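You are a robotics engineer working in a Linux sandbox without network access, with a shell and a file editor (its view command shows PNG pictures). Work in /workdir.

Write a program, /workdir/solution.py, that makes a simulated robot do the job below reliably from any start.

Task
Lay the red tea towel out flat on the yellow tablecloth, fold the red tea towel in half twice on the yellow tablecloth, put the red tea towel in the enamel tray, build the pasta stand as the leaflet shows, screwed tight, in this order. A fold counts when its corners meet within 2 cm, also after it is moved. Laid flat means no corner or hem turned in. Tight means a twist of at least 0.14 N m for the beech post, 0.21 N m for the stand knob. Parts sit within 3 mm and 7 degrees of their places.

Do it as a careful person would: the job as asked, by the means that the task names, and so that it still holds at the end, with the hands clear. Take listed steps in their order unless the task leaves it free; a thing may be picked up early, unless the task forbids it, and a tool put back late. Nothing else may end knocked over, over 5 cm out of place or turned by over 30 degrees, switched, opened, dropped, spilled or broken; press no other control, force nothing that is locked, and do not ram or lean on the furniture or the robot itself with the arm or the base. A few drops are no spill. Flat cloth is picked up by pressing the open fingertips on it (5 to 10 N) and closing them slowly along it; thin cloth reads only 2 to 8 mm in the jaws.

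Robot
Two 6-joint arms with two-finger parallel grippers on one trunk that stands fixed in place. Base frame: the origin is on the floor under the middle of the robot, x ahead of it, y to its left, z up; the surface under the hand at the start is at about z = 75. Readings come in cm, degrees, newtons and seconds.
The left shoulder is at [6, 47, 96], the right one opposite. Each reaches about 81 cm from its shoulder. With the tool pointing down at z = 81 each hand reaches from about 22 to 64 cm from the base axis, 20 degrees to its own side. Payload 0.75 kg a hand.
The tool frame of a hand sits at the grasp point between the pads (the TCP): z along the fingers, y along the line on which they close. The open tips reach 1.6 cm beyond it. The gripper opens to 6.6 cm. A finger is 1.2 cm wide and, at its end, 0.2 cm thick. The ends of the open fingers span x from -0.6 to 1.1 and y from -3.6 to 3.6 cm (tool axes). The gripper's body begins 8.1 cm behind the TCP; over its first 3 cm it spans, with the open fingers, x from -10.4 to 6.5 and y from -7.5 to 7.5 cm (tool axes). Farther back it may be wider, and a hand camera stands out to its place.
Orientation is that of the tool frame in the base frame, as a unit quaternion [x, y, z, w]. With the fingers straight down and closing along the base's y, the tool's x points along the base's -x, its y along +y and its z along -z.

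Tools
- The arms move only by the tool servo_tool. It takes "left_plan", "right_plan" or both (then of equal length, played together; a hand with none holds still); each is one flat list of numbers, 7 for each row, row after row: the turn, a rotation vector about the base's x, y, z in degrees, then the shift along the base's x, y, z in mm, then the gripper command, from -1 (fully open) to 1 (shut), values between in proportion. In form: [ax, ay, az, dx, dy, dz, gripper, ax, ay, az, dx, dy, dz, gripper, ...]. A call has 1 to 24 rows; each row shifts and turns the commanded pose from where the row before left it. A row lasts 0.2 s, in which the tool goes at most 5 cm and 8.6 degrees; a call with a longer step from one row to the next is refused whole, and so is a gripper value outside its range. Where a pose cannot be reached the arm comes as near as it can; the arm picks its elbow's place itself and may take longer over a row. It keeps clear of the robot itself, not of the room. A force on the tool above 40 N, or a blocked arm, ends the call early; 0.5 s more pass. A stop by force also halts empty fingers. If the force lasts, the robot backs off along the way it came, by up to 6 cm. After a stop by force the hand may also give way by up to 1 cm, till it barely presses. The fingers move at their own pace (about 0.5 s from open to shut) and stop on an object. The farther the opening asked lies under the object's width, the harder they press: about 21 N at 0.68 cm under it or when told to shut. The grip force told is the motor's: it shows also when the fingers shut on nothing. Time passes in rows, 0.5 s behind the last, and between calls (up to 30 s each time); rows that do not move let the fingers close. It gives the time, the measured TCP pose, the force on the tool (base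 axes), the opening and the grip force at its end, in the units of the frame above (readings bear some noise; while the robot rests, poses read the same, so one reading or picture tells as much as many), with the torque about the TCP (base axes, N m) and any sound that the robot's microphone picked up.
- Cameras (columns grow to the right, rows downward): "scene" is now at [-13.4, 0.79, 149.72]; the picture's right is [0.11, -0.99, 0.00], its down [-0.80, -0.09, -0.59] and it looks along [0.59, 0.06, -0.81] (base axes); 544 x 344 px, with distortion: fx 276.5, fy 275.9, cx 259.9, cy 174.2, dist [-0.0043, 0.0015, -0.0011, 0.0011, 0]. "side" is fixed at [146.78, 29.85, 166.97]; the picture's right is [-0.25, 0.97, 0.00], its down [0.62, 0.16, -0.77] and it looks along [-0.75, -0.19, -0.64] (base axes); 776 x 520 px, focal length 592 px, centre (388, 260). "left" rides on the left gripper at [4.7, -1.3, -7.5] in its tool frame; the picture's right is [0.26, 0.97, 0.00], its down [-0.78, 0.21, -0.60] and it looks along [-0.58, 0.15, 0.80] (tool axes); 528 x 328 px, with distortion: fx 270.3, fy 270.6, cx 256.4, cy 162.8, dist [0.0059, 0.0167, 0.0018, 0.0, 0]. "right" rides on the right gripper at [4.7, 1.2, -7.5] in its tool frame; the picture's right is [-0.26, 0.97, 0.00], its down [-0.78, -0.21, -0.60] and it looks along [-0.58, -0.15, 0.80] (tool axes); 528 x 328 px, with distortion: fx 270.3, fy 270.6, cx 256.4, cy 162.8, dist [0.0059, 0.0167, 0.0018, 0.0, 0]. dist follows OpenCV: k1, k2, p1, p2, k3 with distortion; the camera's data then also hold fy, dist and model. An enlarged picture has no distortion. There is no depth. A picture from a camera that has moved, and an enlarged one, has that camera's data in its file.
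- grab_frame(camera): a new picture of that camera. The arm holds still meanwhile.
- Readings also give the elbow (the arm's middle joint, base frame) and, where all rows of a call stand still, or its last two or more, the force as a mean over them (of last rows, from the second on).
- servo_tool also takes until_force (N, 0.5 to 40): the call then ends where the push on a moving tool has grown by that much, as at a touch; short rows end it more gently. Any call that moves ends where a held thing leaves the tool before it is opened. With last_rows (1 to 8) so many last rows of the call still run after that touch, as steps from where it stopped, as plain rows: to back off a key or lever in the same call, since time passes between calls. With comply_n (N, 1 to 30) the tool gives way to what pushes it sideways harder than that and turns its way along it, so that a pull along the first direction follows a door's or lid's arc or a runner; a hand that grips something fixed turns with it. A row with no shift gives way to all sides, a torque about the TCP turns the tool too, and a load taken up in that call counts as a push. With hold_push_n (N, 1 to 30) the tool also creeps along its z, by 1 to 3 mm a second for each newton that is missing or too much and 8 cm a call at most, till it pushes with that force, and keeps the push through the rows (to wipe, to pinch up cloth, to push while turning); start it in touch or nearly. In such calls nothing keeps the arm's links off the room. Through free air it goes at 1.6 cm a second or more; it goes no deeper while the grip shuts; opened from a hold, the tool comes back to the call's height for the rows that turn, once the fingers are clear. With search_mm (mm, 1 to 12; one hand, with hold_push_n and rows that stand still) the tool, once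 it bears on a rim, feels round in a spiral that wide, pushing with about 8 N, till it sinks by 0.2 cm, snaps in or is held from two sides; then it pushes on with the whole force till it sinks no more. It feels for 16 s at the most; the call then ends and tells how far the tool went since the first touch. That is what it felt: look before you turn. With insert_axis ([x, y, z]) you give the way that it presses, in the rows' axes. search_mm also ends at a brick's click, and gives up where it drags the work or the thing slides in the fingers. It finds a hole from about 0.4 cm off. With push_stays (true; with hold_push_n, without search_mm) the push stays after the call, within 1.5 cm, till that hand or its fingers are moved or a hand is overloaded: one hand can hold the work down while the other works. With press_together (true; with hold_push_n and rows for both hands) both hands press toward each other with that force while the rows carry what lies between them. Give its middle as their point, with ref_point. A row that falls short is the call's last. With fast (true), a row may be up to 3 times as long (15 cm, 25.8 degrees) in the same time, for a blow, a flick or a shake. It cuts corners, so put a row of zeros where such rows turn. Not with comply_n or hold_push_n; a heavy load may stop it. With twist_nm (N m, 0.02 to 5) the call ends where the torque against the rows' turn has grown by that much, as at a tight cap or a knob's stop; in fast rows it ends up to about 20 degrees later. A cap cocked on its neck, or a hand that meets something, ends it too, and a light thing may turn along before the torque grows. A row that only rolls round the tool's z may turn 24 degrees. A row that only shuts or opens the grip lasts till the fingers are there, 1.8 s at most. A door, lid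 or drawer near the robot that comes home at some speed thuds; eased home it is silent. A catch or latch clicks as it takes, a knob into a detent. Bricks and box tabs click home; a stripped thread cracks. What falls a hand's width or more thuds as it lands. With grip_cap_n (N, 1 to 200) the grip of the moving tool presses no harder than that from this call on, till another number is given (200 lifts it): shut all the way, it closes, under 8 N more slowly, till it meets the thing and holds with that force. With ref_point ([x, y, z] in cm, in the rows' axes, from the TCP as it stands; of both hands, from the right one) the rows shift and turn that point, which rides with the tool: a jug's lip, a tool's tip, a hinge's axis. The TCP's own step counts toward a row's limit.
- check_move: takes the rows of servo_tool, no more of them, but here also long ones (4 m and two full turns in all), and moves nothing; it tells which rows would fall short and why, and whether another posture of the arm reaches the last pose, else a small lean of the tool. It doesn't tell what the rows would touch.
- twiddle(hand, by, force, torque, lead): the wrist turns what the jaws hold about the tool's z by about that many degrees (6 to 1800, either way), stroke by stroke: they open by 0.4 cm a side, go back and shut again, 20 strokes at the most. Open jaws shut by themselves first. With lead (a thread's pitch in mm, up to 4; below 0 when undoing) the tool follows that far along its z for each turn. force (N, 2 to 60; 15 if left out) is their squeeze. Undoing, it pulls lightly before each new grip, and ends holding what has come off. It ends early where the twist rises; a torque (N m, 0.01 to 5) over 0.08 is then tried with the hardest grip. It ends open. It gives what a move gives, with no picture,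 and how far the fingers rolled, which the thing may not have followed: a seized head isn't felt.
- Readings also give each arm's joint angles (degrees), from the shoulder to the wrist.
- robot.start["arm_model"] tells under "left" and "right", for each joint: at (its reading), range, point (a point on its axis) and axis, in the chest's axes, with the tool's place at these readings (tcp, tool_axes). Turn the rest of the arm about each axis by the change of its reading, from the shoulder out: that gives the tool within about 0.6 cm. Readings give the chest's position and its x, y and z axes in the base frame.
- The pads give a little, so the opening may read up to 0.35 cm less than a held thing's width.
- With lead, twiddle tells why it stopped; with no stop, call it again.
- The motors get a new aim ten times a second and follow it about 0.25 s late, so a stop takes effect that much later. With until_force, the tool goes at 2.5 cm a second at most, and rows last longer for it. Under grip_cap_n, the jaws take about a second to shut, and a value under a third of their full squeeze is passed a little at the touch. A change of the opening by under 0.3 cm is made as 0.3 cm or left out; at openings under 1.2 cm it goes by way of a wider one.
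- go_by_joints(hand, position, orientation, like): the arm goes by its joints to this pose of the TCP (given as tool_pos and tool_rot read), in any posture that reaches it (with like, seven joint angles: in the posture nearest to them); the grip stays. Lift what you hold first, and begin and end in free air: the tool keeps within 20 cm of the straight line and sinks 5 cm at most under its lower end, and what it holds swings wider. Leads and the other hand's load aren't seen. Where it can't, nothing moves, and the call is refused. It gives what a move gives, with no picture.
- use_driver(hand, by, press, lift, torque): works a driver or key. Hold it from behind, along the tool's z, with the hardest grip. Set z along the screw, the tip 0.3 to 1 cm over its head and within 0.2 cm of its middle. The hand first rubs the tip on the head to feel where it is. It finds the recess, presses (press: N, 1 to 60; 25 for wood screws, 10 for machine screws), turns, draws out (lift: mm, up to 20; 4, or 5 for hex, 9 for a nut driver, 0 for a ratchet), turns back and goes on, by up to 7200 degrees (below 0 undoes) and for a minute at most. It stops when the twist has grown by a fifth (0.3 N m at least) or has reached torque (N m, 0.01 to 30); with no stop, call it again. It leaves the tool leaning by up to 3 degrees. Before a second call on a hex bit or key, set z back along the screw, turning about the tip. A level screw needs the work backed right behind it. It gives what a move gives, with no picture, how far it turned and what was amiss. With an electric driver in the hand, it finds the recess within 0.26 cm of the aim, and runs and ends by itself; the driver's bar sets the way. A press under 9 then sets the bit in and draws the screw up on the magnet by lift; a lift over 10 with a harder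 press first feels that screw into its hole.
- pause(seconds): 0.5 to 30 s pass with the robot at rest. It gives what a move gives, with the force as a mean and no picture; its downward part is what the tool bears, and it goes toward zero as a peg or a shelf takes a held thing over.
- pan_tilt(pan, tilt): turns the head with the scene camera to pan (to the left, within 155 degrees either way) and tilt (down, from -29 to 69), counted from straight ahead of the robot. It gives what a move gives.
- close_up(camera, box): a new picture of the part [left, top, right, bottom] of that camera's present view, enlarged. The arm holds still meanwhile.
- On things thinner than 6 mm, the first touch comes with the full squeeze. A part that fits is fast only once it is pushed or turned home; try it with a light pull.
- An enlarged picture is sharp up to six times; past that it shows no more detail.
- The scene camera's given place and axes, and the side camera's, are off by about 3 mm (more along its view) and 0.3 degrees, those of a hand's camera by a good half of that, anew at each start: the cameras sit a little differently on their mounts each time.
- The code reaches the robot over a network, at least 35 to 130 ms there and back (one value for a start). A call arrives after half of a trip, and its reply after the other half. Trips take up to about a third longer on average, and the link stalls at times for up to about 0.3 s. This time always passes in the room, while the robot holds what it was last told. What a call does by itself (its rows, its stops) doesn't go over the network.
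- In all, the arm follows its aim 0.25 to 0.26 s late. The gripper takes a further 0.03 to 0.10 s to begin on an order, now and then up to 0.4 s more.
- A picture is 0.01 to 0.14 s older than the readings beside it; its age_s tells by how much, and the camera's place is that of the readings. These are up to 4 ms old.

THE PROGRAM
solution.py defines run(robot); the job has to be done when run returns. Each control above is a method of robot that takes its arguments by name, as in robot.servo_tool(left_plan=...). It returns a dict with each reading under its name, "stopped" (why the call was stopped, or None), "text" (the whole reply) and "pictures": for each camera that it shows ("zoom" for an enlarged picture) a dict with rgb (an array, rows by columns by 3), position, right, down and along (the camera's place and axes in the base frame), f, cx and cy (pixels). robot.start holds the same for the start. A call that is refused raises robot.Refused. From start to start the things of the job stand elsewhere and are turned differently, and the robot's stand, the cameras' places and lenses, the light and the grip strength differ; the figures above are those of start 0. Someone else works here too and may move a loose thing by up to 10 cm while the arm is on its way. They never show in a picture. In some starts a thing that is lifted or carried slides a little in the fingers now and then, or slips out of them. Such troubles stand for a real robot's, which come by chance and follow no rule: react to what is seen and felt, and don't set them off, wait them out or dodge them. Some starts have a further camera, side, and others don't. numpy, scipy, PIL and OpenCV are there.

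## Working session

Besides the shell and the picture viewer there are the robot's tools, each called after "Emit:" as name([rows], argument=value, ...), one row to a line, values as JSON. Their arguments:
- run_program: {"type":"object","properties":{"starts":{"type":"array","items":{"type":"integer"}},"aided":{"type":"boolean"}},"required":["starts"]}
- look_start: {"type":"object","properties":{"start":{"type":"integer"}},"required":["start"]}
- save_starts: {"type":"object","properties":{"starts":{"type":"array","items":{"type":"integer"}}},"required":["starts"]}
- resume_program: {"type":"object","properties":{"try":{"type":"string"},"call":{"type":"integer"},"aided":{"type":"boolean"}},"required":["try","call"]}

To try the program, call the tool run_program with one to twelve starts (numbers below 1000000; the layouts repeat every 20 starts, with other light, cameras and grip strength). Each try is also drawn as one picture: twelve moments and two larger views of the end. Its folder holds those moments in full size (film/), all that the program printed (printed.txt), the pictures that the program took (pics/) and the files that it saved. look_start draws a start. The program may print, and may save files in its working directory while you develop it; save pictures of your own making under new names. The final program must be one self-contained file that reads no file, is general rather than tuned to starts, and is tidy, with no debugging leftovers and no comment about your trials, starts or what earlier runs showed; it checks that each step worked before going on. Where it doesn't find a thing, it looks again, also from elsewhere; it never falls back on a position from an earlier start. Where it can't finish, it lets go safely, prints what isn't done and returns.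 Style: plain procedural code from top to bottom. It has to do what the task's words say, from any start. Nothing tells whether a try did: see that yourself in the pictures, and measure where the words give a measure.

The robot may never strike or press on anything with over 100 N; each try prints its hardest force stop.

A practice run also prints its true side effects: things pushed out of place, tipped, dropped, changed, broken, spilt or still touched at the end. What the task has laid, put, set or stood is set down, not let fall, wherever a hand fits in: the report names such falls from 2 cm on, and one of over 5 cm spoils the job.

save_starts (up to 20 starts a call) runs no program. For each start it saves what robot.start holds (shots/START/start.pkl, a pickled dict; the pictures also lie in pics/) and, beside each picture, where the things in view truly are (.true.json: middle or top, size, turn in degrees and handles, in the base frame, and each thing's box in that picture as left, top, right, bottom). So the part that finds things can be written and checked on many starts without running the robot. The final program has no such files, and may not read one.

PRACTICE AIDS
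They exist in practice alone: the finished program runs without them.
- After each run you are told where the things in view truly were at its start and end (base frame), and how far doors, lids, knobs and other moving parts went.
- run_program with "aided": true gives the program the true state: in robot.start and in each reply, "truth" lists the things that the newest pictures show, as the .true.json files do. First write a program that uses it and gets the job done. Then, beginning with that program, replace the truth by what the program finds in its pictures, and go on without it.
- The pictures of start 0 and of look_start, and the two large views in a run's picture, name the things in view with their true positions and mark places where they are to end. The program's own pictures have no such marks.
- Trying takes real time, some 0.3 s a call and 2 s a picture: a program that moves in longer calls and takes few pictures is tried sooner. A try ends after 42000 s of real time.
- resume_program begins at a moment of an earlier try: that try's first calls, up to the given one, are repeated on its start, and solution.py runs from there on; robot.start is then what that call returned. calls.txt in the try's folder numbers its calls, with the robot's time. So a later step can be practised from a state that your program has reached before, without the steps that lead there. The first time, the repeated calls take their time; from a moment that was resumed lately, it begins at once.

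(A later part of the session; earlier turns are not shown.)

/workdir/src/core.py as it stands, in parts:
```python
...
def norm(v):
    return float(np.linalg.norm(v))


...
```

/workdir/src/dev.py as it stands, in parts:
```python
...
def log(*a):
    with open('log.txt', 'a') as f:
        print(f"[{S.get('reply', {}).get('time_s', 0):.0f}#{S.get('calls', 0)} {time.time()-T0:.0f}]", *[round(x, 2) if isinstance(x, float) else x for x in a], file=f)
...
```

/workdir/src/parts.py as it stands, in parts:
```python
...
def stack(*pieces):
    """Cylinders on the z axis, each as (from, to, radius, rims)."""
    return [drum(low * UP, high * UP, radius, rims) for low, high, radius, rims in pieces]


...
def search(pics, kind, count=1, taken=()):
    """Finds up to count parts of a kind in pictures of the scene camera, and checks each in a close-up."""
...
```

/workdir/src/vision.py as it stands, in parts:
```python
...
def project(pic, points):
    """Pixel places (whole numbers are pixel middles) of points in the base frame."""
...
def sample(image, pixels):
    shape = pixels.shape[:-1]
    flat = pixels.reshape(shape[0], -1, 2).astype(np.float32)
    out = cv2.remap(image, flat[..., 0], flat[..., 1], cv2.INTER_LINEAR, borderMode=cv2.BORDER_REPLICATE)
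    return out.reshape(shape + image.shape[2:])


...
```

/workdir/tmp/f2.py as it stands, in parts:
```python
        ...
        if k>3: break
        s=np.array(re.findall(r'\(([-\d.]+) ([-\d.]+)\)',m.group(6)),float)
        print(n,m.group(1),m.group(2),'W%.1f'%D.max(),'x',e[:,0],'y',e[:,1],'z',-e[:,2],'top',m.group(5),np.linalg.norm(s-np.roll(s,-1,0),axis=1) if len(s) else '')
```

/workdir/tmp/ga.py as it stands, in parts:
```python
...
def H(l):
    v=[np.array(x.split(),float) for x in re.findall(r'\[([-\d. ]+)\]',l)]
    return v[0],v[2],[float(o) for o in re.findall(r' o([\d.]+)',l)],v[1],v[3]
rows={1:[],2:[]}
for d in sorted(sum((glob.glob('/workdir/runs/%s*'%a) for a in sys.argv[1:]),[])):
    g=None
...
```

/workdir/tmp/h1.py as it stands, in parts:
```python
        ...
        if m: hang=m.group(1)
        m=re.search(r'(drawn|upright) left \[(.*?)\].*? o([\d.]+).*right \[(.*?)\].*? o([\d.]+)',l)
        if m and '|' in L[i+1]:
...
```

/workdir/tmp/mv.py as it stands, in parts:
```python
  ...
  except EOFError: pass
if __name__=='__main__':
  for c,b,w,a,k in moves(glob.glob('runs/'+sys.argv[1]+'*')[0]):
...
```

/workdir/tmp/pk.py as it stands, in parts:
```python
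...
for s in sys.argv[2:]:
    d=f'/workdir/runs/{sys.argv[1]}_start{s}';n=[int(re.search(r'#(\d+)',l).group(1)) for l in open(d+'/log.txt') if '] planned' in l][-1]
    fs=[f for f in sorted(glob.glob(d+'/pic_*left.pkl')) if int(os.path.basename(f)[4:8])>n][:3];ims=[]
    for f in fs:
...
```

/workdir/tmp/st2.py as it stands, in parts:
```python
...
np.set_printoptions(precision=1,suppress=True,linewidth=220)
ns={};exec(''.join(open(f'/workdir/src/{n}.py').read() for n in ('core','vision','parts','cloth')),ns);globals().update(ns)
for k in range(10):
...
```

View /workdir/tmp/m.png

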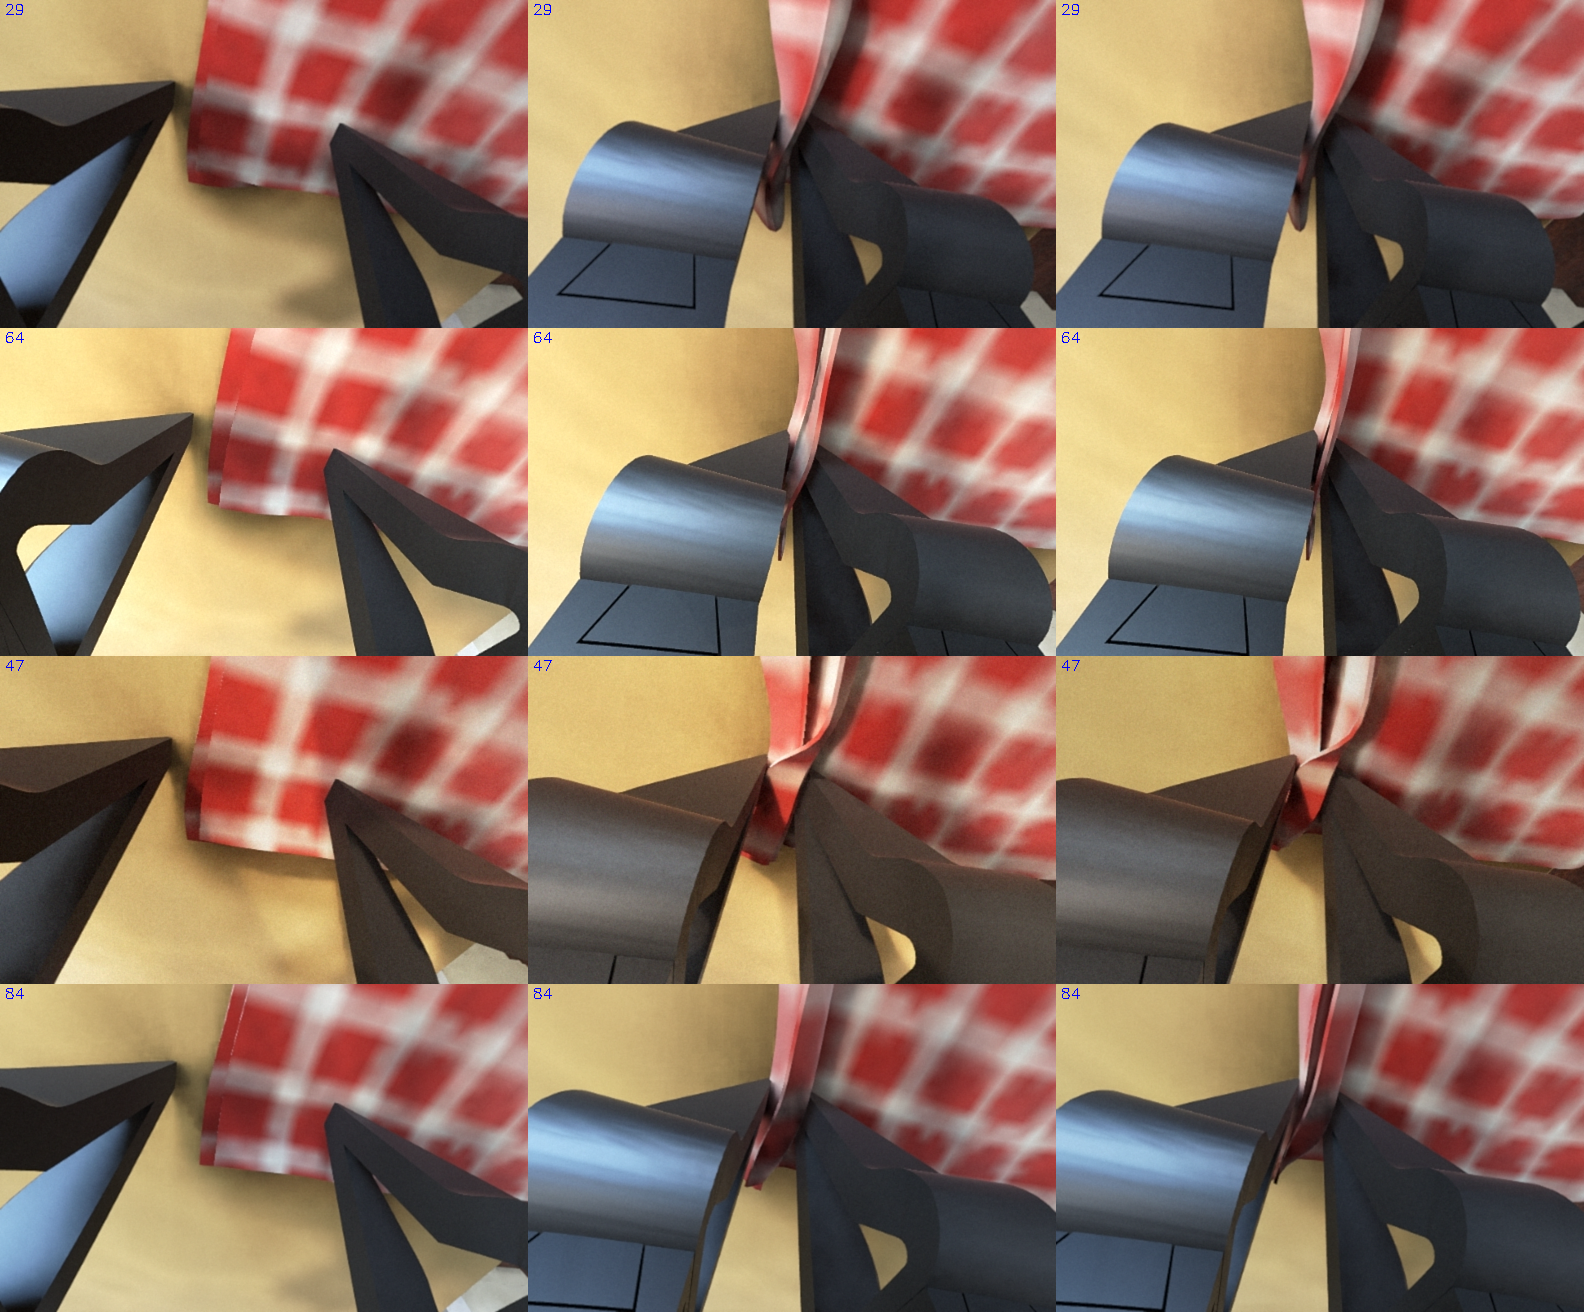

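```bash
cd /workdir && cat > tmp/st.py <<'E'
# st.py RUNS : corner offsets by stage in the packet's axes (out = toward the open end, left = toward the open side)
import glob,re,sys,numpy as np
np.set_printoptions(precision=1,suppress=True,linewidth=220,sign=' ',floatmode='fixed')
def C(l,k): return np.array(l.split(k)[1].split('open')[0].replace('|','').split(),float).reshape(4,3)
def seen(l): return np.array(re.findall(r'\(([-\d.]+) ([-\d.]+)\)',l),float)
def U(v): return v[:2]/np.linalg.norm(v[:2])
def W(c): return max(np.linalg.norm(a-b) for a in c for b in c)
def load(runs):
  R={}
  for d in sorted(sum((glob.glob('/workdir/runs/%s*'%a) for a in runs),[])):
    r={};stage=None
    try: L=open(d+'/log.txt').readlines()
    except: continue
    for l in L:
        m=re.search(r'checkpoint (turned|fold2|lined|in)$',l.strip())
        if m: stage=m.group(1)
        if 'VARIANT' in l: r['var']=l.split('VARIANT')[1].strip()
        if 'SWING' in l: r['ex%d'%(1 if stage is None else 2)]=np.array(l.split('excess [')[1].split(']')[0].split(),float)
        if '] seen ' in l:
            c,s=C(l,'] seen '),seen(l)
            if stage=='turned' and 'f1' not in r:
                u=U(c[3]-c[0]);v=np.array([-u[1],u[0]]);r['f1']=np.array([(c[1]-c[0])[:2]@v,(c[2]-c[3])[:2]@v,-(c[1]-c[0])[:2]@u,(c[2]-c[3])[:2]@u])
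            if stage=='lined' and 'f2' not in r or stage=='fold2':
                v=U(s[2]-s[1]);u=np.array([-v[1],v[0]]);e=c-c[0];r['f2' if stage=='lined' else 'f2_']=np.r_[e[1:,:2]@u,e[1:,:2]@v,e[3,2],W(c)]
        if '] tray (' in l: y=np.radians(float(l.split('float64(')[1].split(')')[0])) if 'float64' in l else 0
        for key in ('in','end'):
          if '] %s '%key in l:
            c=C(l,'] %s '%key);v=np.array([np.cos(y),np.sin(y)]);u=np.array([-v[1],v[0]]);e=c-c[0];r[key]=np.r_[e[1:,:2]@u,e[1:,:2]@v,e[3,2],W(c)]
    if 'f2_' in r: r.setdefault('f2',r['f2_'])
    R[d[14:17]+'s'+d.split('start')[1]]=r
  return R
def fm(a): return ' '*43 if a is None else 'o%5.1f%5.1f%5.1f l%5.1f%5.1f%5.1f z%3.1f W%3.1f'%tuple(a)
if __name__=='__main__':
  print(' '*8,'ex1       f1: left c1,c2 out c1,c2  ex2')
  for k,r in load(sys.argv[1:]).items():
    if 'f1' in r: print('%-8s'%k,r.get('var',''),'%4.1f%5.1f'%tuple(r['ex1']),'|%5.1f%5.1f%5.1f%5.1f |'%tuple(r['f1']),'%4.1f%5.1f'%tuple(r.get('ex2',(9,9))),'|',fm(r.get('f2')),'|',fm(r.get('in')),*(['|',fm(r['end'])] if 'end' in r else []))
E
python3 tmp/st.py 146 147
```

```text
         ex1       f1: left c1,c2 out c1,c2  ex2
146s0      0.6  0.1 | -1.8 -1.4  0.4 -0.3 |  0.0  0.0 | o  0.2  1.5  1.3 l -0.9 -0.6  0.5 z1.2 W2.2 | o  0.1  0.2 -0.3 l -0.6 -0.1  1.1 z1.1 W1.9
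146s2      0.1  0.2 | -0.3 -1.2  0.1  0.1 | -0.1  0.1 | o  1.1-10.8-10.8 l -0.6 -0.9  0.8 z1.7 W12.0 | o  0.9-11.2-12.1 l -0.3  0.2  2.3 z1.7 W13.4
146s6     -0.2 -0.1 |  0.1 -0.9  0.2 -0.2 |  0.0  0.0 | o  0.1  3.0  2.8 l -0.4 -0.7  0.5 z0.7 W3.1 | o -0.3  3.4  1.2 l  0.3  0.5  1.7 z1.5 W3.7
146s7      0.4 -0.2 | -1.2 -1.7 -0.4  0.1 | -1.1  0.0 | o -0.3  2.6  1.1 l -0.5 -0.7  1.3 z0.5 W2.9 | o -0.4  1.6 -0.4 l -0.6 -0.6  1.6 z0.7 W3.0
146s8      0.5  0.1 | -0.0 -1.0 -0.3  0.0 |  0.3  0.4 | o -1.4  1.6 -0.6 l  0.6  0.1  1.3 z1.8 W3.2 | o -2.6  0.3 -2.2 l -0.1  0.1  0.9 z1.0 W2.9
147s22    -0.6 -0.4 |  0.8 -0.5 -0.1  0.2 |  0.0  3.6 | o -1.6  1.8-18.9 l  0.7 -1.4 -7.2 z-0.1 W21.5 | o -0.4  0.5-18.9 l  0.5 -2.1 -5.8 z-2.7 W20.5
147s25    -0.9  0.4 |  1.9 -1.1 -1.8  1.2 | -0.6  1.5 | o -3.3  3.7-16.8 l  1.2 -3.3 -5.0 z0.1 W20.7 |                                            
147s29    -0.1  0.2 | -0.1 -0.2  0.2 -0.3 |  0.7 -0.3 | o -0.2  1.7  0.6 l  0.0 -0.1  0.9 z0.0 W2.0 | o  0.1  2.5  1.0 l  0.0 -0.1  0.5 z0.0 W2.6
147s43    -0.0  0.4 | -0.7 -0.4  0.4 -0.6 |  0.1  1.0 | o -0.8  2.2-17.6 l  0.0 -1.1 -4.8 z0.0 W20.1 |                                            
147s46    -0.8 -0.1 |  1.2 -0.4  0.0  0.0 | -0.0  0.1 | o  0.1  1.2  0.0 l -0.0  0.4  1.7 z1.2 W2.1 | o -1.9 -0.7 -1.8 l -0.1  0.5  1.6 z1.3 W2.7
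147s47     0.2  0.3 | -0.4 -0.5  0.0 -0.4 |  0.5  0.6 | o -1.9  1.5-17.3 l  0.6 -0.7 -3.8 z0.0 W19.1 |                                            
147s60     0.0 -0.1 |  0.2 -0.6 -0.0 -0.1 |  0.5  0.3 | o -0.1  0.3 -1.0 l -0.3  0.3  1.7 z0.9 W2.3 | o -0.1  0.2 -1.6 l -0.3  0.5  2.3 z0.3 W3.0
147s64     0.0  0.2 | -0.5 -0.0  0.4 -0.2 | -0.4 -0.3 | o -0.3  2.1  0.8 l -0.5 -0.5  0.8 z1.3 W2.4 | o -0.1  2.6  0.6 l -0.4 -0.1  1.0 z1.3 W2.7
147s68    -0.6 -0.1 |  0.1 -0.2  0.6 -0.6 |  0.4  0.3 | o -0.1  1.5 -0.5 l -0.3 -0.7  1.0 z1.2 W2.9 | o -0.2  1.1 -1.2 l -0.0 -0.4  1.4 z1.2 W3.0
147s80     0.3  0.2 | -0.0 -0.1  0.4 -0.2 |  0.2  0.2 | o -0.2  1.3 -0.7 l  0.0 -0.0  0.6 z1.2 W2.3 |                                            
147s84    -0.3 -0.1 |  0.6 -0.4  0.1 -0.2 | -0.3  2.4 | o -0.4  2.8-15.9 l  0.1 -1.5 -8.1 z0.0 W19.8 |                                            
```

```bash
cd /workdir && for r in 146_start0 146_start6 146_start7 146_start8 147_start29 147_start46 147_start60 147_start64 147_start68; do echo $r; sed -n '/ERR START/,/ERR IN/p' runs/$r/log.txt | grep 'ERR\|pinched\|pressed' | sed 's/right.*//; s/^[^]]*] *//' | cut -c1-100 | awk '{printf "%s | ", $0; if ($1=="ERR") print ""}'; done
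```

```text
146_start0
ERR START W2.1 01:0.8(0.2,0.8,-0.1) 03:1.9(1.3,-0.6,-1.2) 02:1.6(1.5,0.5,-0.3) | 
pressed left [36.1 23.7 75.1] t-2.59 o6.55 F[-6.   4.7 11.1]  | pinched left [33.3 23.8 75.2] t-2.07 o1.01 F[ 7.6 -3.6  8.9]  | pinched left [32.8 23.8 75.2] t-2.72 o1.08 F[ 2.  -1.  10.3]  | ERR GATHERED W1.9 01:0.9(0.3,0.8,-0.1) 03:1.7(1.2,-0.5,-1.1) 02:1.7(1.6,0.5,-0.2) | 
ERR CARRIED W1.6 01:0.9(0.3,0.8,-0.1) 03:1.2(1.0,-0.6,-0.2) 02:1.3(1.1,0.6,-0.3) | 
ERR CARRIED W1.9 01:0.7(0.1,0.6,-0.3) 03:1.6(0.0,-1.1,-1.1) 02:0.4(0.2,0.0,-0.4) | 
ERR PUSHED W2.0 01:0.7(0.1,0.6,-0.3) 03:1.7(-0.3,-1.2,-1.1) 02:0.5(0.2,0.1,-0.4) | 
ERR IN W2.0 01:0.7(0.1,0.6,-0.3) 03:1.7(-0.3,-1.2,-1.1) 02:0.5(0.2,0.1,-0.4) | 
146_start6
ERR START W3.0 01:0.4(0.1,0.3,-0.2) 03:2.9(2.8,-0.6,-0.7) 02:3.0(3.0,0.5,0.0) | 
pressed left [36.6 18.  75.1] t-2.50 o6.59 F[-5.   4.9  8.6]  | pinched left [33.7 18.  75.3] t-1.74 o0.42 F[ 7.4 -3.  10.4]  | pinched left [33.7 18.  75.3] t-1.74 o0.42 F[ 7.4 -3.  10.4]  | ERR GATHERED W3.5 01:0.6(0.4,0.2,-0.4) 03:2.9(2.7,-0.3,-1.0) 02:3.5(3.5,0.0,0.0) | 
ERR CARRIED W5.4 01:3.6(2.9,0.0,-2.2) 03:5.4(4.9,-1.1,-2.0) 02:4.8(4.7,-0.7,0.0) | 
ERR CARRIED W3.5 01:0.6(-0.1,-0.4,-0.4) 03:2.5(1.4,-1.7,-1.2) 02:3.5(3.4,-0.6,0.0) | 
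ERR PUSHED W3.8 01:0.5(-0.3,-0.4,-0.2) 03:2.5(1.4,-1.6,-1.4) 02:3.5(3.5,-0.5,0.0) | 
ERR IN W3.7 01:0.5(-0.3,-0.4,-0.2) 03:2.5(1.3,-1.6,-1.5) 02:3.4(3.4,-0.5,0.0) | 
ERR START W3.7 01:0.5(-0.3,-0.4,-0.2) 03:2.5(1.3,-1.6,-1.5) 02:3.4(3.4,-0.5,0.0) | 
ERR START W3.7 01:0.5(-0.3,-0.4,-0.2) 03:2.5(1.3,-1.6,-1.5) 02:3.4(3.4,-0.5,0.0) | 
146_start7
ERR START W2.9 01:0.7(-0.3,0.6,-0.2) 03:1.8(1.2,-1.2,-0.5) 02:2.7(2.6,0.8,0.1) | 
pressed left [35.4 22.8 75.6] t-2.61 o6.55 F[-6.1  4.9  9.6]  | pinched left [32.4 22.5 75.7] t-2.55 o0.68 F[ 7.  -2.4  8.3]  | pinched left [31.8 22.4 75.7] t-3.01 o0.76 F[ 1.1 -1.2  8. ]  | ERR GATHERED W2.8 01:0.7(-0.3,0.6,-0.2) 03:1.1(0.6,-0.8,-0.4) 02:2.6(2.4,0.9,0.4) | 
ERR CARRIED W2.7 01:0.7(-0.3,0.6,-0.2) 03:1.4(0.5,-1.2,-0.5) 02:2.4(2.3,0.8,0.0) | 
ERR CARRIED W2.9 01:0.7(-0.4,0.6,-0.1) 03:1.8(-0.4,-1.6,-0.8) 02:1.7(1.6,0.5,-0.4) | 
ERR PUSHED W3.1 01:0.7(-0.4,0.6,-0.2) 03:1.8(-0.5,-1.6,-0.7) 02:1.8(1.6,0.6,-0.4) | 
ERR IN W3.0 01:0.7(-0.4,0.6,-0.2) 03:1.8(-0.4,-1.6,-0.7) 02:1.8(1.6,0.6,-0.4) | 
146_start8
ERR START W3.1 01:1.5(-1.4,-0.6,-0.2) 03:2.2(-0.6,-1.2,-1.8) 02:1.6(1.6,0.0,0.1) | 
pressed left [35.1 24.3 75. ] t-2.99 o6.51 F[-5.2  4.1  9.4]  | pinched left [32.3 24.  75.1] t-2.55 o0.38 F[ 6.9 -2.2  8.5]  | pinched left [32.3 24.  75.1] t-2.55 o0.38 F[ 6.9 -2.2  8.5]  | ERR GATHERED W3.5 01:2.0(-1.9,-0.5,-0.2) 03:2.1(-1.2,-1.0,-1.4) 02:1.6(1.6,-0.3,0.0) | 
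ERR CARRIED W3.4 01:2.6(-2.6,0.2,-0.2) 03:2.3(-2.3,-0.2,-0.1) 02:0.9(0.8,-0.3,-0.1) | 
ERR CARRIED W2.9 01:2.7(-2.7,0.0,-0.2) 03:2.8(-2.6,-0.5,-0.9) 02:0.3(0.2,-0.2,-0.2) | 
ERR PUSHED W2.9 01:2.6(-2.6,0.0,-0.1) 03:2.5(-2.2,-0.8,-1.0) 02:0.4(0.3,-0.1,-0.2) | 
ERR IN W2.9 01:2.6(-2.6,0.0,-0.1) 03:2.5(-2.2,-0.8,-1.0) 02:0.4(0.3,-0.1,-0.2) | 
147_start29
ERR START W2.0 01:0.3(-0.2,0.0,-0.2) 03:0.9(0.5,-0.8,0.0) 02:1.9(1.7,0.0,-0.8) | 
pressed left [35.8 23.4 75.1] t-2.74 o6.53 F[-6.8  4.2 11.2]  | pinched left [32.9 23.4 75.1] t-2.12 o0.83 F[ 8.2 -3.1  9.6]  | pinched left [32.5 23.4 75.1] t-2.82 o0.34 F[ 4.1 -2.4  8.3]  | ERR GATHERED W2.4 01:0.3(0.3,0.1,-0.1) 03:1.4(1.3,-0.4,0.0) 02:2.4(2.4,-0.1,-0.4) | 
ERR CARRIED W2.6 01:0.5(0.5,0.0,0.2) 03:1.7(1.4,-1.0,0.3) 02:2.6(2.6,-0.3,0.3) | 
ERR CARRIED W2.7 01:0.3(0.2,0.0,-0.2) 03:1.2(1.1,-0.4,0.0) 02:2.7(2.6,0.0,-0.7) | 
ERR PUSHED W2.6 01:0.2(0.2,0.0,-0.1) 03:1.2(1.1,-0.5,0.0) 02:2.6(2.5,0.1,-0.6) | 
ERR IN W2.6 01:0.1(0.1,0.0,-0.1) 03:1.1(1.0,-0.5,0.0) 02:2.6(2.5,0.1,-0.6) | 
147_start46
ERR START W2.1 01:0.2(0.1,0.0,-0.2) 03:2.1(0.0,-1.7,-1.2) 02:1.4(1.2,-0.3,-0.6) | 
pressed left [36.8 18.1 75.1] t-2.77 o6.55 F[-6.5  5.4  8.8]  | pinched left [34.  18.1 75.2] t-2.15 o0.72 F[ 8.  -4.2  8.3]  | pinched left [33.6 18.  75.2] t-2.36 o0.35 F[ 4.8 -3.   8.5]  | ERR GATHERED W2.2 01:0.3(0.2,-0.1,-0.2) 03:2.2(-0.1,-1.6,-1.5) 02:1.4(1.3,-0.5,-0.4) | 
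ERR CARRIED W2.1 01:0.6(-0.6,-0.1,-0.1) 03:2.1(-0.5,-1.9,-0.7) 02:0.8(0.4,-0.7,0.0) | 
ERR CARRIED W2.8 01:1.9(-1.9,-0.2,-0.1) 03:2.8(-1.8,-1.7,-1.3) 02:1.0(-0.6,-0.6,-0.6) | 
ERR PUSHED W2.6 01:1.9(-1.9,-0.1,-0.2) 03:2.6(-1.7,-1.6,-1.2) 02:1.1(-0.7,-0.6,-0.6) | 
ERR IN W2.7 01:1.9(-1.9,-0.1,-0.1) 03:2.7(-1.7,-1.7,-1.3) 02:1.1(-0.7,-0.6,-0.6) | 
147_start60
ERR START W2.4 01:0.4(-0.1,0.3,-0.2) 03:2.3(-1.1,-1.8,-0.9) 02:0.8(0.3,-0.4,-0.6) | 
pressed left [36.  22.5 74.9] t-3.00 o6.5 F[-7.   5.5  9.7]  | pinched left [33.3 22.4 75. ] t-2.39 o1.17 F[ 8.7 -2.7 10.6]  | pinched left [32.7 22.4 75. ] t-2.94 o1.1 F[ 1.9 -1.5  9.2]  | ERR GATHERED W2.5 01:0.3(0.0,0.3,-0.1) 03:2.3(-1.5,-1.5,-1.0) 02:0.6(0.2,-0.4,-0.4) | 
ERR CARRIED W2.6 01:0.4(0.0,0.3,-0.2) 03:2.3(-1.1,-2.0,-0.3) 02:0.7(0.4,-0.4,-0.4) | 
ERR CARRIED W3.0 01:0.3(0.0,0.3,-0.1) 03:2.8(-1.5,-2.3,-0.4) 02:0.7(0.3,-0.4,-0.5) | 
ERR PUSHED W3.0 01:0.4(-0.1,0.3,-0.2) 03:2.8(-1.5,-2.3,-0.3) 02:0.7(0.2,-0.4,-0.5) | 
ERR IN W3.0 01:0.4(-0.1,0.3,-0.2) 03:2.8(-1.5,-2.3,-0.3) 02:0.7(0.2,-0.4,-0.5) | 
147_start64
ERR START W2.4 01:0.6(-0.3,0.5,-0.2) 03:1.7(0.8,-0.8,-1.3) 02:2.1(2.1,0.3,0.0) | 
pressed left [36.7 22.9 75. ] t-2.60 o6.51 F[-5.3  3.9  7.8]  | pinched left [33.8 22.8 75.1] t-1.74 o1.08 F[ 5.8 -1.1  8.2]  | pinched left [33.3 22.8 75.1] t-2.21 o1.08 F[ 1.2 -0.6  9.6]  | ERR GATHERED W2.4 01:0.6(-0.2,0.5,-0.2) 03:1.6(0.6,-0.5,-1.4) 02:2.2(2.2,0.3,0.0) | 
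ERR CARRIED W2.4 01:0.6(-0.2,0.5,-0.2) 03:1.3(1.0,-0.8,-0.4) 02:2.2(2.2,0.3,0.0) | 
ERR CARRIED W2.7 01:0.5(0.0,0.5,-0.2) 03:1.7(0.6,-1.0,-1.3) 02:2.6(2.6,0.3,-0.1) | 
ERR PUSHED W2.7 01:0.5(-0.1,0.5,-0.2) 03:1.7(0.6,-1.0,-1.3) 02:2.6(2.6,0.3,-0.1) | 
ERR IN W2.7 01:0.5(-0.1,0.5,-0.2) 03:1.7(0.6,-1.0,-1.3) 02:2.6(2.6,0.3,-0.1) | 
147_start68
ERR START W2.8 01:0.4(-0.1,0.3,-0.2) 03:1.6(-0.5,-0.9,-1.2) 02:1.7(1.5,0.7,0.0) | 
pressed left [37.6 22.3 75.1] t-2.86 o6.57 F[-4.9  3.7  6.3]  | pinched left [34.6 22.3 75.1] t-2.33 o0.4 F[ 7.9 -2.5  8.5]  | pinched left [34.6 22.3 75.1] t-2.33 o0.4 F[ 7.9 -2.5  8.5]  | ERR GATHERED W2.8 01:0.3(-0.1,0.2,-0.2) 03:1.6(-0.6,-0.9,-1.2) 02:1.6(1.6,0.4,0.0) | 
ERR CARRIED W2.5 01:0.3(-0.1,0.2,-0.2) 03:1.1(-0.3,-1.0,-0.4) 02:1.7(1.6,0.6,0.0) | 
ERR CARRIED W3.0 01:0.2(-0.1,0.1,-0.2) 03:2.0(-0.9,-1.3,-1.3) 02:1.3(1.2,0.4,-0.1) | 
ERR PUSHED W3.0 01:0.3(-0.2,0.1,-0.2) 03:2.1(-1.1,-1.3,-1.2) 02:1.2(1.1,0.4,-0.1) | 
ERR IN W3.0 01:0.3(-0.2,0.1,-0.2) 03:2.1(-1.1,-1.3,-1.2) 02:1.2(1.1,0.4,-0.1) | 
```

```bash
cd /workdir && python3 tmp/ga.py 146 | grep '| 23'; for r in 146_start0 146_start6 147_start29 147_start46; do echo $r; sed -n '/checkpoint drawn2/,/ERR START/p' runs/$r/log.txt | grep 'ERR\|SWING\|] low \|] drawn' | grep -v left | sed 's/^[^]]*] *//' | cut -c1-120; done; cat tmp/hc.py
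```

```text
146s0 L: at 2.3 went 3.0 o 0.79 0.32 | R: at 2.0 went 2.9 o 1.30 0.61 | 23 [-0.5 -1. ]->[-0.9 -1.6 3.1] 01 [-0.1 -0.9] held [4.2 4.35]
146s2 L: at 2.2 went 3.4 o 0.62 0.46 0.46 | R: at 1.8 went 3.3 o 1.25 1.06 0.38 | 23 [-0.1 -1.2]->[ 0.5 -1.7 0.2] 01 [-1.2 0. ] held [8.97 7.71]
146s6 L: at 2.1 went 3.5 o 0.77 0.67 0.74 | R: at 1.5 went 2.4 o 0.72 0.70 0.70 | 23 [-0.4 -0.9]->[ 0.2 -1.5 0.6] 01 [ 0. -0.5] held [2.8 3.89]
146s7 L: at 1.6 went 3.2 o 1.15 0.83 0.79 | R: at 2.0 went 3.0 o 0.76 0.65 0.65 | 23 [ 0. -1.8]->[-1.5 -1.8 0.6] 01 [ 0.3 -1.3] held [3.6 2.41]
146s8 L: at 2.3 went 3.3 o 0.84 0.70 0.65 | R: at 1.6 went 2.7 o 0.95 0.27 0.27 | 23 [ 0. -1.]->[ 0.5 -0.7 1.2] 01 [1.8 0.6] held [3.71 5.15] 
146_start0
drawn 27.3 33.4 75.1 | 27.2 32.5 75.9 | 42.6 29.9 87.5 | 43.3 31.6 84.4 | open 0.34 top 87.5 
ERR drawn W3.6 01:1.1(0.1,0.8,-0.8) 32:3.6(0.7,1.7,-3.1)
SWING [8. 8.] edge [0.09 0.06] excess [1.12 0.83] along [5.96 5.73]
SWING [9.95 9.68] edge [0. 0.] excess [0. 0.] along [4.2  4.35]
low 27.3 33.4 75.1 | 27.1 32.5 75.9 | 32.1 31.4 80.3 | 32.8 33.0 77.1 | open 0.26 top 80.3 
ERR released W2.6 01:1.0(0.3,0.9,-0.2) 03:2.1(-0.5,-0.3,-2.0) 02:1.7(1.5,0.6,-0.6)
ERR pressed W2.7 01:0.9(0.2,0.9,-0.2) 03:2.1(-0.6,-0.3,-2.0) 02:1.7(1.5,0.6,-0.5)
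ERR now W2.0 01:0.8(0.2,0.8,-0.2) 03:1.7(0.2,-0.7,-1.5) 02:1.5(1.3,0.6,-0.5)
ERR BEFORE W2.0 01:0.8(0.2,0.8,-0.2) 03:1.7(0.2,-0.7,-1.5) 02:1.5(1.3,0.6,-0.5)
ERR JOGGED W2.1 01:0.8(0.2,0.8,-0.1) 03:1.8(1.0,-0.6,-1.4) 02:1.5(1.4,0.5,-0.3)
ERR BEFORE W2.1 01:0.8(0.2,0.8,-0.1) 03:1.8(0.9,-0.6,-1.5) 02:1.5(1.4,0.5,-0.3)
ERR JOGGED W2.1 01:0.8(0.2,0.8,-0.1) 03:1.9(1.3,-0.6,-1.2) 02:1.6(1.5,0.5,-0.3)
ERR now W2.1 01:0.8(0.2,0.8,-0.1) 03:1.9(1.3,-0.6,-1.2) 02:1.6(1.5,0.5,-0.3)
ERR START W2.1 01:0.8(0.2,0.8,-0.1) 03:1.9(1.3,-0.6,-1.2) 02:1.6(1.5,0.5,-0.3)
146_start6
drawn 27.2 27.9 75.1 | 27.2 27.4 75.5 | 43.9 25.1 85.0 | 43.3 26.6 84.3 | open 0.34 top 87.3 
ERR drawn W1.7 01:0.6(0.0,0.4,-0.4) 32:1.7(-0.6,1.4,-0.7)
SWING [8. 8.] edge [0.15 0.07] excess [1.07 0.95] along [5.72 6.21]
SWING [10.09  9.41] edge [ 0.06 -0.01] excess [0.62 0.47] along [3.78 4.5 ]
SWING [11.28 10.31] edge [0. 0.] excess [0. 0.] along [2.8  3.89]
low 27.1 27.8 75.1 | 27.0 27.4 75.4 | 32.5 26.2 77.1 | 32.1 27.8 76.2 | open 0.25 top 78.6 
ERR released W2.2 01:0.4(0.0,0.3,-0.2) 03:2.0(1.4,-0.7,-1.2) 02:2.2(2.1,0.1,-0.5)
ERR pressed W2.1 01:0.4(0.0,0.3,-0.2) 03:1.9(1.3,-0.8,-1.2) 02:2.1(2.0,0.0,-0.6)
ERR now W2.0 01:0.3(-0.1,0.2,-0.2) 03:1.9(1.1,-1.1,-1.1) 02:2.0(1.9,0.0,-0.6)
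ERR BEFORE W2.0 01:0.3(-0.1,0.2,-0.2) 03:1.9(1.1,-1.1,-1.1) 02:2.0(1.9,0.0,-0.6)
ERR JOGGED W2.4 01:0.2(0.1,0.2,-0.1) 03:2.4(1.5,-0.9,-1.7) 02:2.0(2.0,0.1,-0.4)
ERR BEFORE W2.4 01:0.2(0.1,0.2,-0.1) 03:2.4(1.5,-0.9,-1.7) 02:2.0(2.0,0.1,-0.4)
ERR JOGGED W3.0 01:0.4(0.1,0.3,-0.2) 03:2.9(2.8,-0.6,-0.7) 02:3.0(3.0,0.5,0.0)
ERR now W3.0 01:0.4(0.1,0.3,-0.2) 03:2.9(2.8,-0.6,-0.7) 02:3.0(3.0,0.5,0.0)
ERR START W3.0 01:0.4(0.1,0.3,-0.2) 03:2.9(2.8,-0.6,-0.7) 02:3.0(3.0,0.5,0.0)
147_start29
drawn 28.1 34.5 75.4 | 28.1 34.1 75.8 | 42.9 30.9 86.0 | 42.7 30.4 85.8 | open 0.33 top 87.6 
ERR drawn W0.6 01:0.5(0.0,0.3,-0.4) 32:0.6(-0.2,-0.5,-0.2)
SWING [8.25 8.25] edge [0.1  0.11] excess [ 0.69 -0.3 ] along [5.63 5.67]
low 28.1 34.5 75.4 | 28.1 34.1 75.9 | 34.2 33.1 78.8 | 33.9 32.6 78.6 | open 0.26 top 80.5 
ERR released W2.3 01:0.4(0.0,0.3,-0.2) 03:0.7(0.6,0.0,-0.3) 02:2.3(2.1,0.2,-0.8)
ERR pressed W2.2 01:0.4(-0.1,0.3,-0.3) 03:0.7(0.6,0.0,-0.4) 02:2.2(2.0,0.2,-1.0)
ERR F2 W2.0 01:0.3(-0.2,0.0,-0.2) 03:0.6(0.4,-0.5,0.0) 02:1.8(1.7,0.0,-0.7)
ERR PATTED W2.0 01:0.3(-0.2,0.0,-0.2) 03:0.9(0.5,-0.8,0.0) 02:1.9(1.7,0.0,-0.8)
ERR now W2.0 01:0.3(-0.2,0.0,-0.2) 03:0.9(0.5,-0.8,0.0) 02:1.9(1.7,0.0,-0.8)
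ERR START W2.0 01:0.3(-0.2,0.0,-0.2) 03:0.9(0.5,-0.8,0.0) 02:1.9(1.7,0.0,-0.8)
147_start46
drawn 26.1 26.9 75.1 | 25.9 26.9 75.3 | 43.9 25.2 84.8 | 43.5 26.6 84.3 | open 0.35 top 86.5 
ERR drawn W1.5 01:0.3(0.2,0.0,-0.2) 32:1.5(-0.4,1.4,-0.5)
SWING [8.25 8.25] edge [-0.04  0.14] excess [0.33 0.61] along [5.78 5.7 ]
SWING [8.79 9.34] edge [-0.19  0.01] excess [0.24 0.49] along [5.49 4.54]
SWING [ 8.93 10.3 ] edge [-0.21  0.06] excess [-0.03  0.08] along [5.22 3.7 ]
low 26.1 26.9 75.1 | 25.9 27.1 75.3 | 31.0 26.1 77.2 | 30.9 27.4 76.7 | open 0.25 top 78.5 
ERR released W3.3 01:0.3(0.2,0.0,-0.2) 03:2.9(-1.4,-1.4,-2.1) 02:1.6(1.4,-0.6,-0.6)
ERR pressed W3.3 01:0.2(0.1,-0.1,-0.2) 03:3.0(-1.5,-1.5,-2.1) 02:1.6(1.3,-0.7,-0.6)
ERR F2 W2.5 01:0.2(0.1,0.0,-0.2) 03:2.5(-0.5,-1.6,-1.8) 02:1.4(1.2,-0.3,-0.6)
ERR PATTED W2.1 01:0.2(0.1,0.0,-0.2) 03:2.1(0.0,-1.7,-1.2) 02:1.3(1.2,-0.3,-0.5)
ERR now W2.1 01:0.2(0.1,0.0,-0.2) 03:2.1(0.0,-1.7,-1.2) 02:1.4(1.2,-0.3,-0.6)
ERR START W2.1 01:0.2(0.1,0.0,-0.2) 03:2.1(0.0,-1.7,-1.2) 02:1.4(1.2,-0.3,-0.6)
# hc.py COLS W run... : hand pictures with true corners (from 'before' lines)
import sys,re,glob,pickle,numpy as np,cv2
ns={};exec(open('src/core.py').read()+open('src/vision.py').read()+open('src/parts.py').read(),ns)
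cols,W=int(sys.argv[1]),int(sys.argv[2]);ims=[]
for a in sys.argv[3:]:
    r,_,sl=a.partition(':')
    for d in sorted(glob.glob(f'runs/{r}*')):
        ls=[l for l in open(d+'/log.txt') if '] before ' in l]
        for l in eval(f'ls[{sl or ":"}]'):
            n=int(re.search(r'#(\d+)',l)[1]);c=np.array(l.split('before')[1].split('open')[0].replace('|','').split(),float).reshape(4,3)
            f=[f for f in sorted(glob.glob(d+'/pic_*_left.pkl')) if int(f[-13:-9])<=n][-1];p=pickle.load(open(f,'rb'))
            u=ns['project'](p,c);m=np.median(u,0);h=4.5*p['f']/np.linalg.norm(c.mean(0)-p['eye']);k=W/(2*h)
            im=cv2.warpAffine(np.ascontiguousarray(p['rgb'][...,::-1]).astype(np.uint8),np.array([[k,0,W/2-k*m[0]],[0,k,W/2-k*m[1]]]),(W,W),flags=cv2.INTER_CUBIC)
            for i,q in enumerate((u-m)*k+W/2): cv2.circle(im,(int(q[0]),int(q[1])),2,(255,0,0),-1);cv2.putText(im,str(i),(int(q[0])-12,int(q[1])+12),0,.4,(255,0,0))
            cv2.putText(im,d[5:8]+'s'+d.split('start')[1]+'#%d W%.1f'%(n,np.linalg.norm(c[:,None]-c[None],axis=2).max()),(4,14),0,.5,(255,0,0));ims.append(im)
while len(ims)%cols: ims.append(ims[0]*0)
cv2.imwrite('/workdir/tmp/m.png',np.vstack([np.hstack(ims[i:i+cols]) for i in range(0,len(ims),cols)]))
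```

```bash
cd /workdir && cat > tmp/bt.py <<'E'
# bt.py RUN : top views of the pressed pictures in the hand's axes
import sys,re,glob,pickle,numpy as np,cv2,os
ns={};exec(''.join(open(f'src/{n}.py').read() for n in('core','vision','parts','cloth')),ns);globals().update(ns)
ims=[]
for d in sorted(glob.glob(f'runs/{sys.argv[1]}*')):
    L=open(d+'/log.txt').readlines();P=[k for k,l in enumerate(L) if '] planned' in l]
    if not os.path.exists(d+'/cp_drawn2.pkl'): continue
    n=int(re.search(r'#(\d+)',L[P[-1]])[1]);o=[float(re.search(r' o([\d.]+)',next(l for l in L[P[-1]:] if k+' left' in l))[1]) for k in('pressed','shut')]
    fs=[f for f in sorted(glob.glob(d+'/pic_*left.pkl')) if int(os.path.basename(f)[4:8])>n]
    p=pickle.load(open(fs[0],'rb'));l=next(l for l in L[P[-1]:] if 'pressed left' in l);t=np.array(re.search(r'left \[(.*?)\]',l)[1].split(),float)
    g=np.stack(np.meshgrid(np.arange(-5,5,.025),np.arange(-3,4,.025)),-1);w=np.concatenate([t[:2]+g*(-1,1),np.full_like(g[...,:1],t[2]+.1)],-1)
    im=np.ascontiguousarray(sample(p['rgb'].astype(np.uint8),project(p,w))[...,::-1])
    for x in range(0,400,40):
        for y in range(0,280,40): cv2.circle(im,(x,y),1,(255,0,0),-1)
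    cv2.putText(im,d.split('start')[1]+' %.2f'%o[1],(4,14),0,.5,(255,0,0));ims.append(im)
while len(ims)%4: ims.append(ims[0]*0)
cv2.imwrite('/workdir/tmp/m.png',np.vstack([np.hstack(ims[i:i+4]) for i in range(0,len(ims),4)]))
E
python3 tmp/bt.py 147
```

```text
(no output)
```

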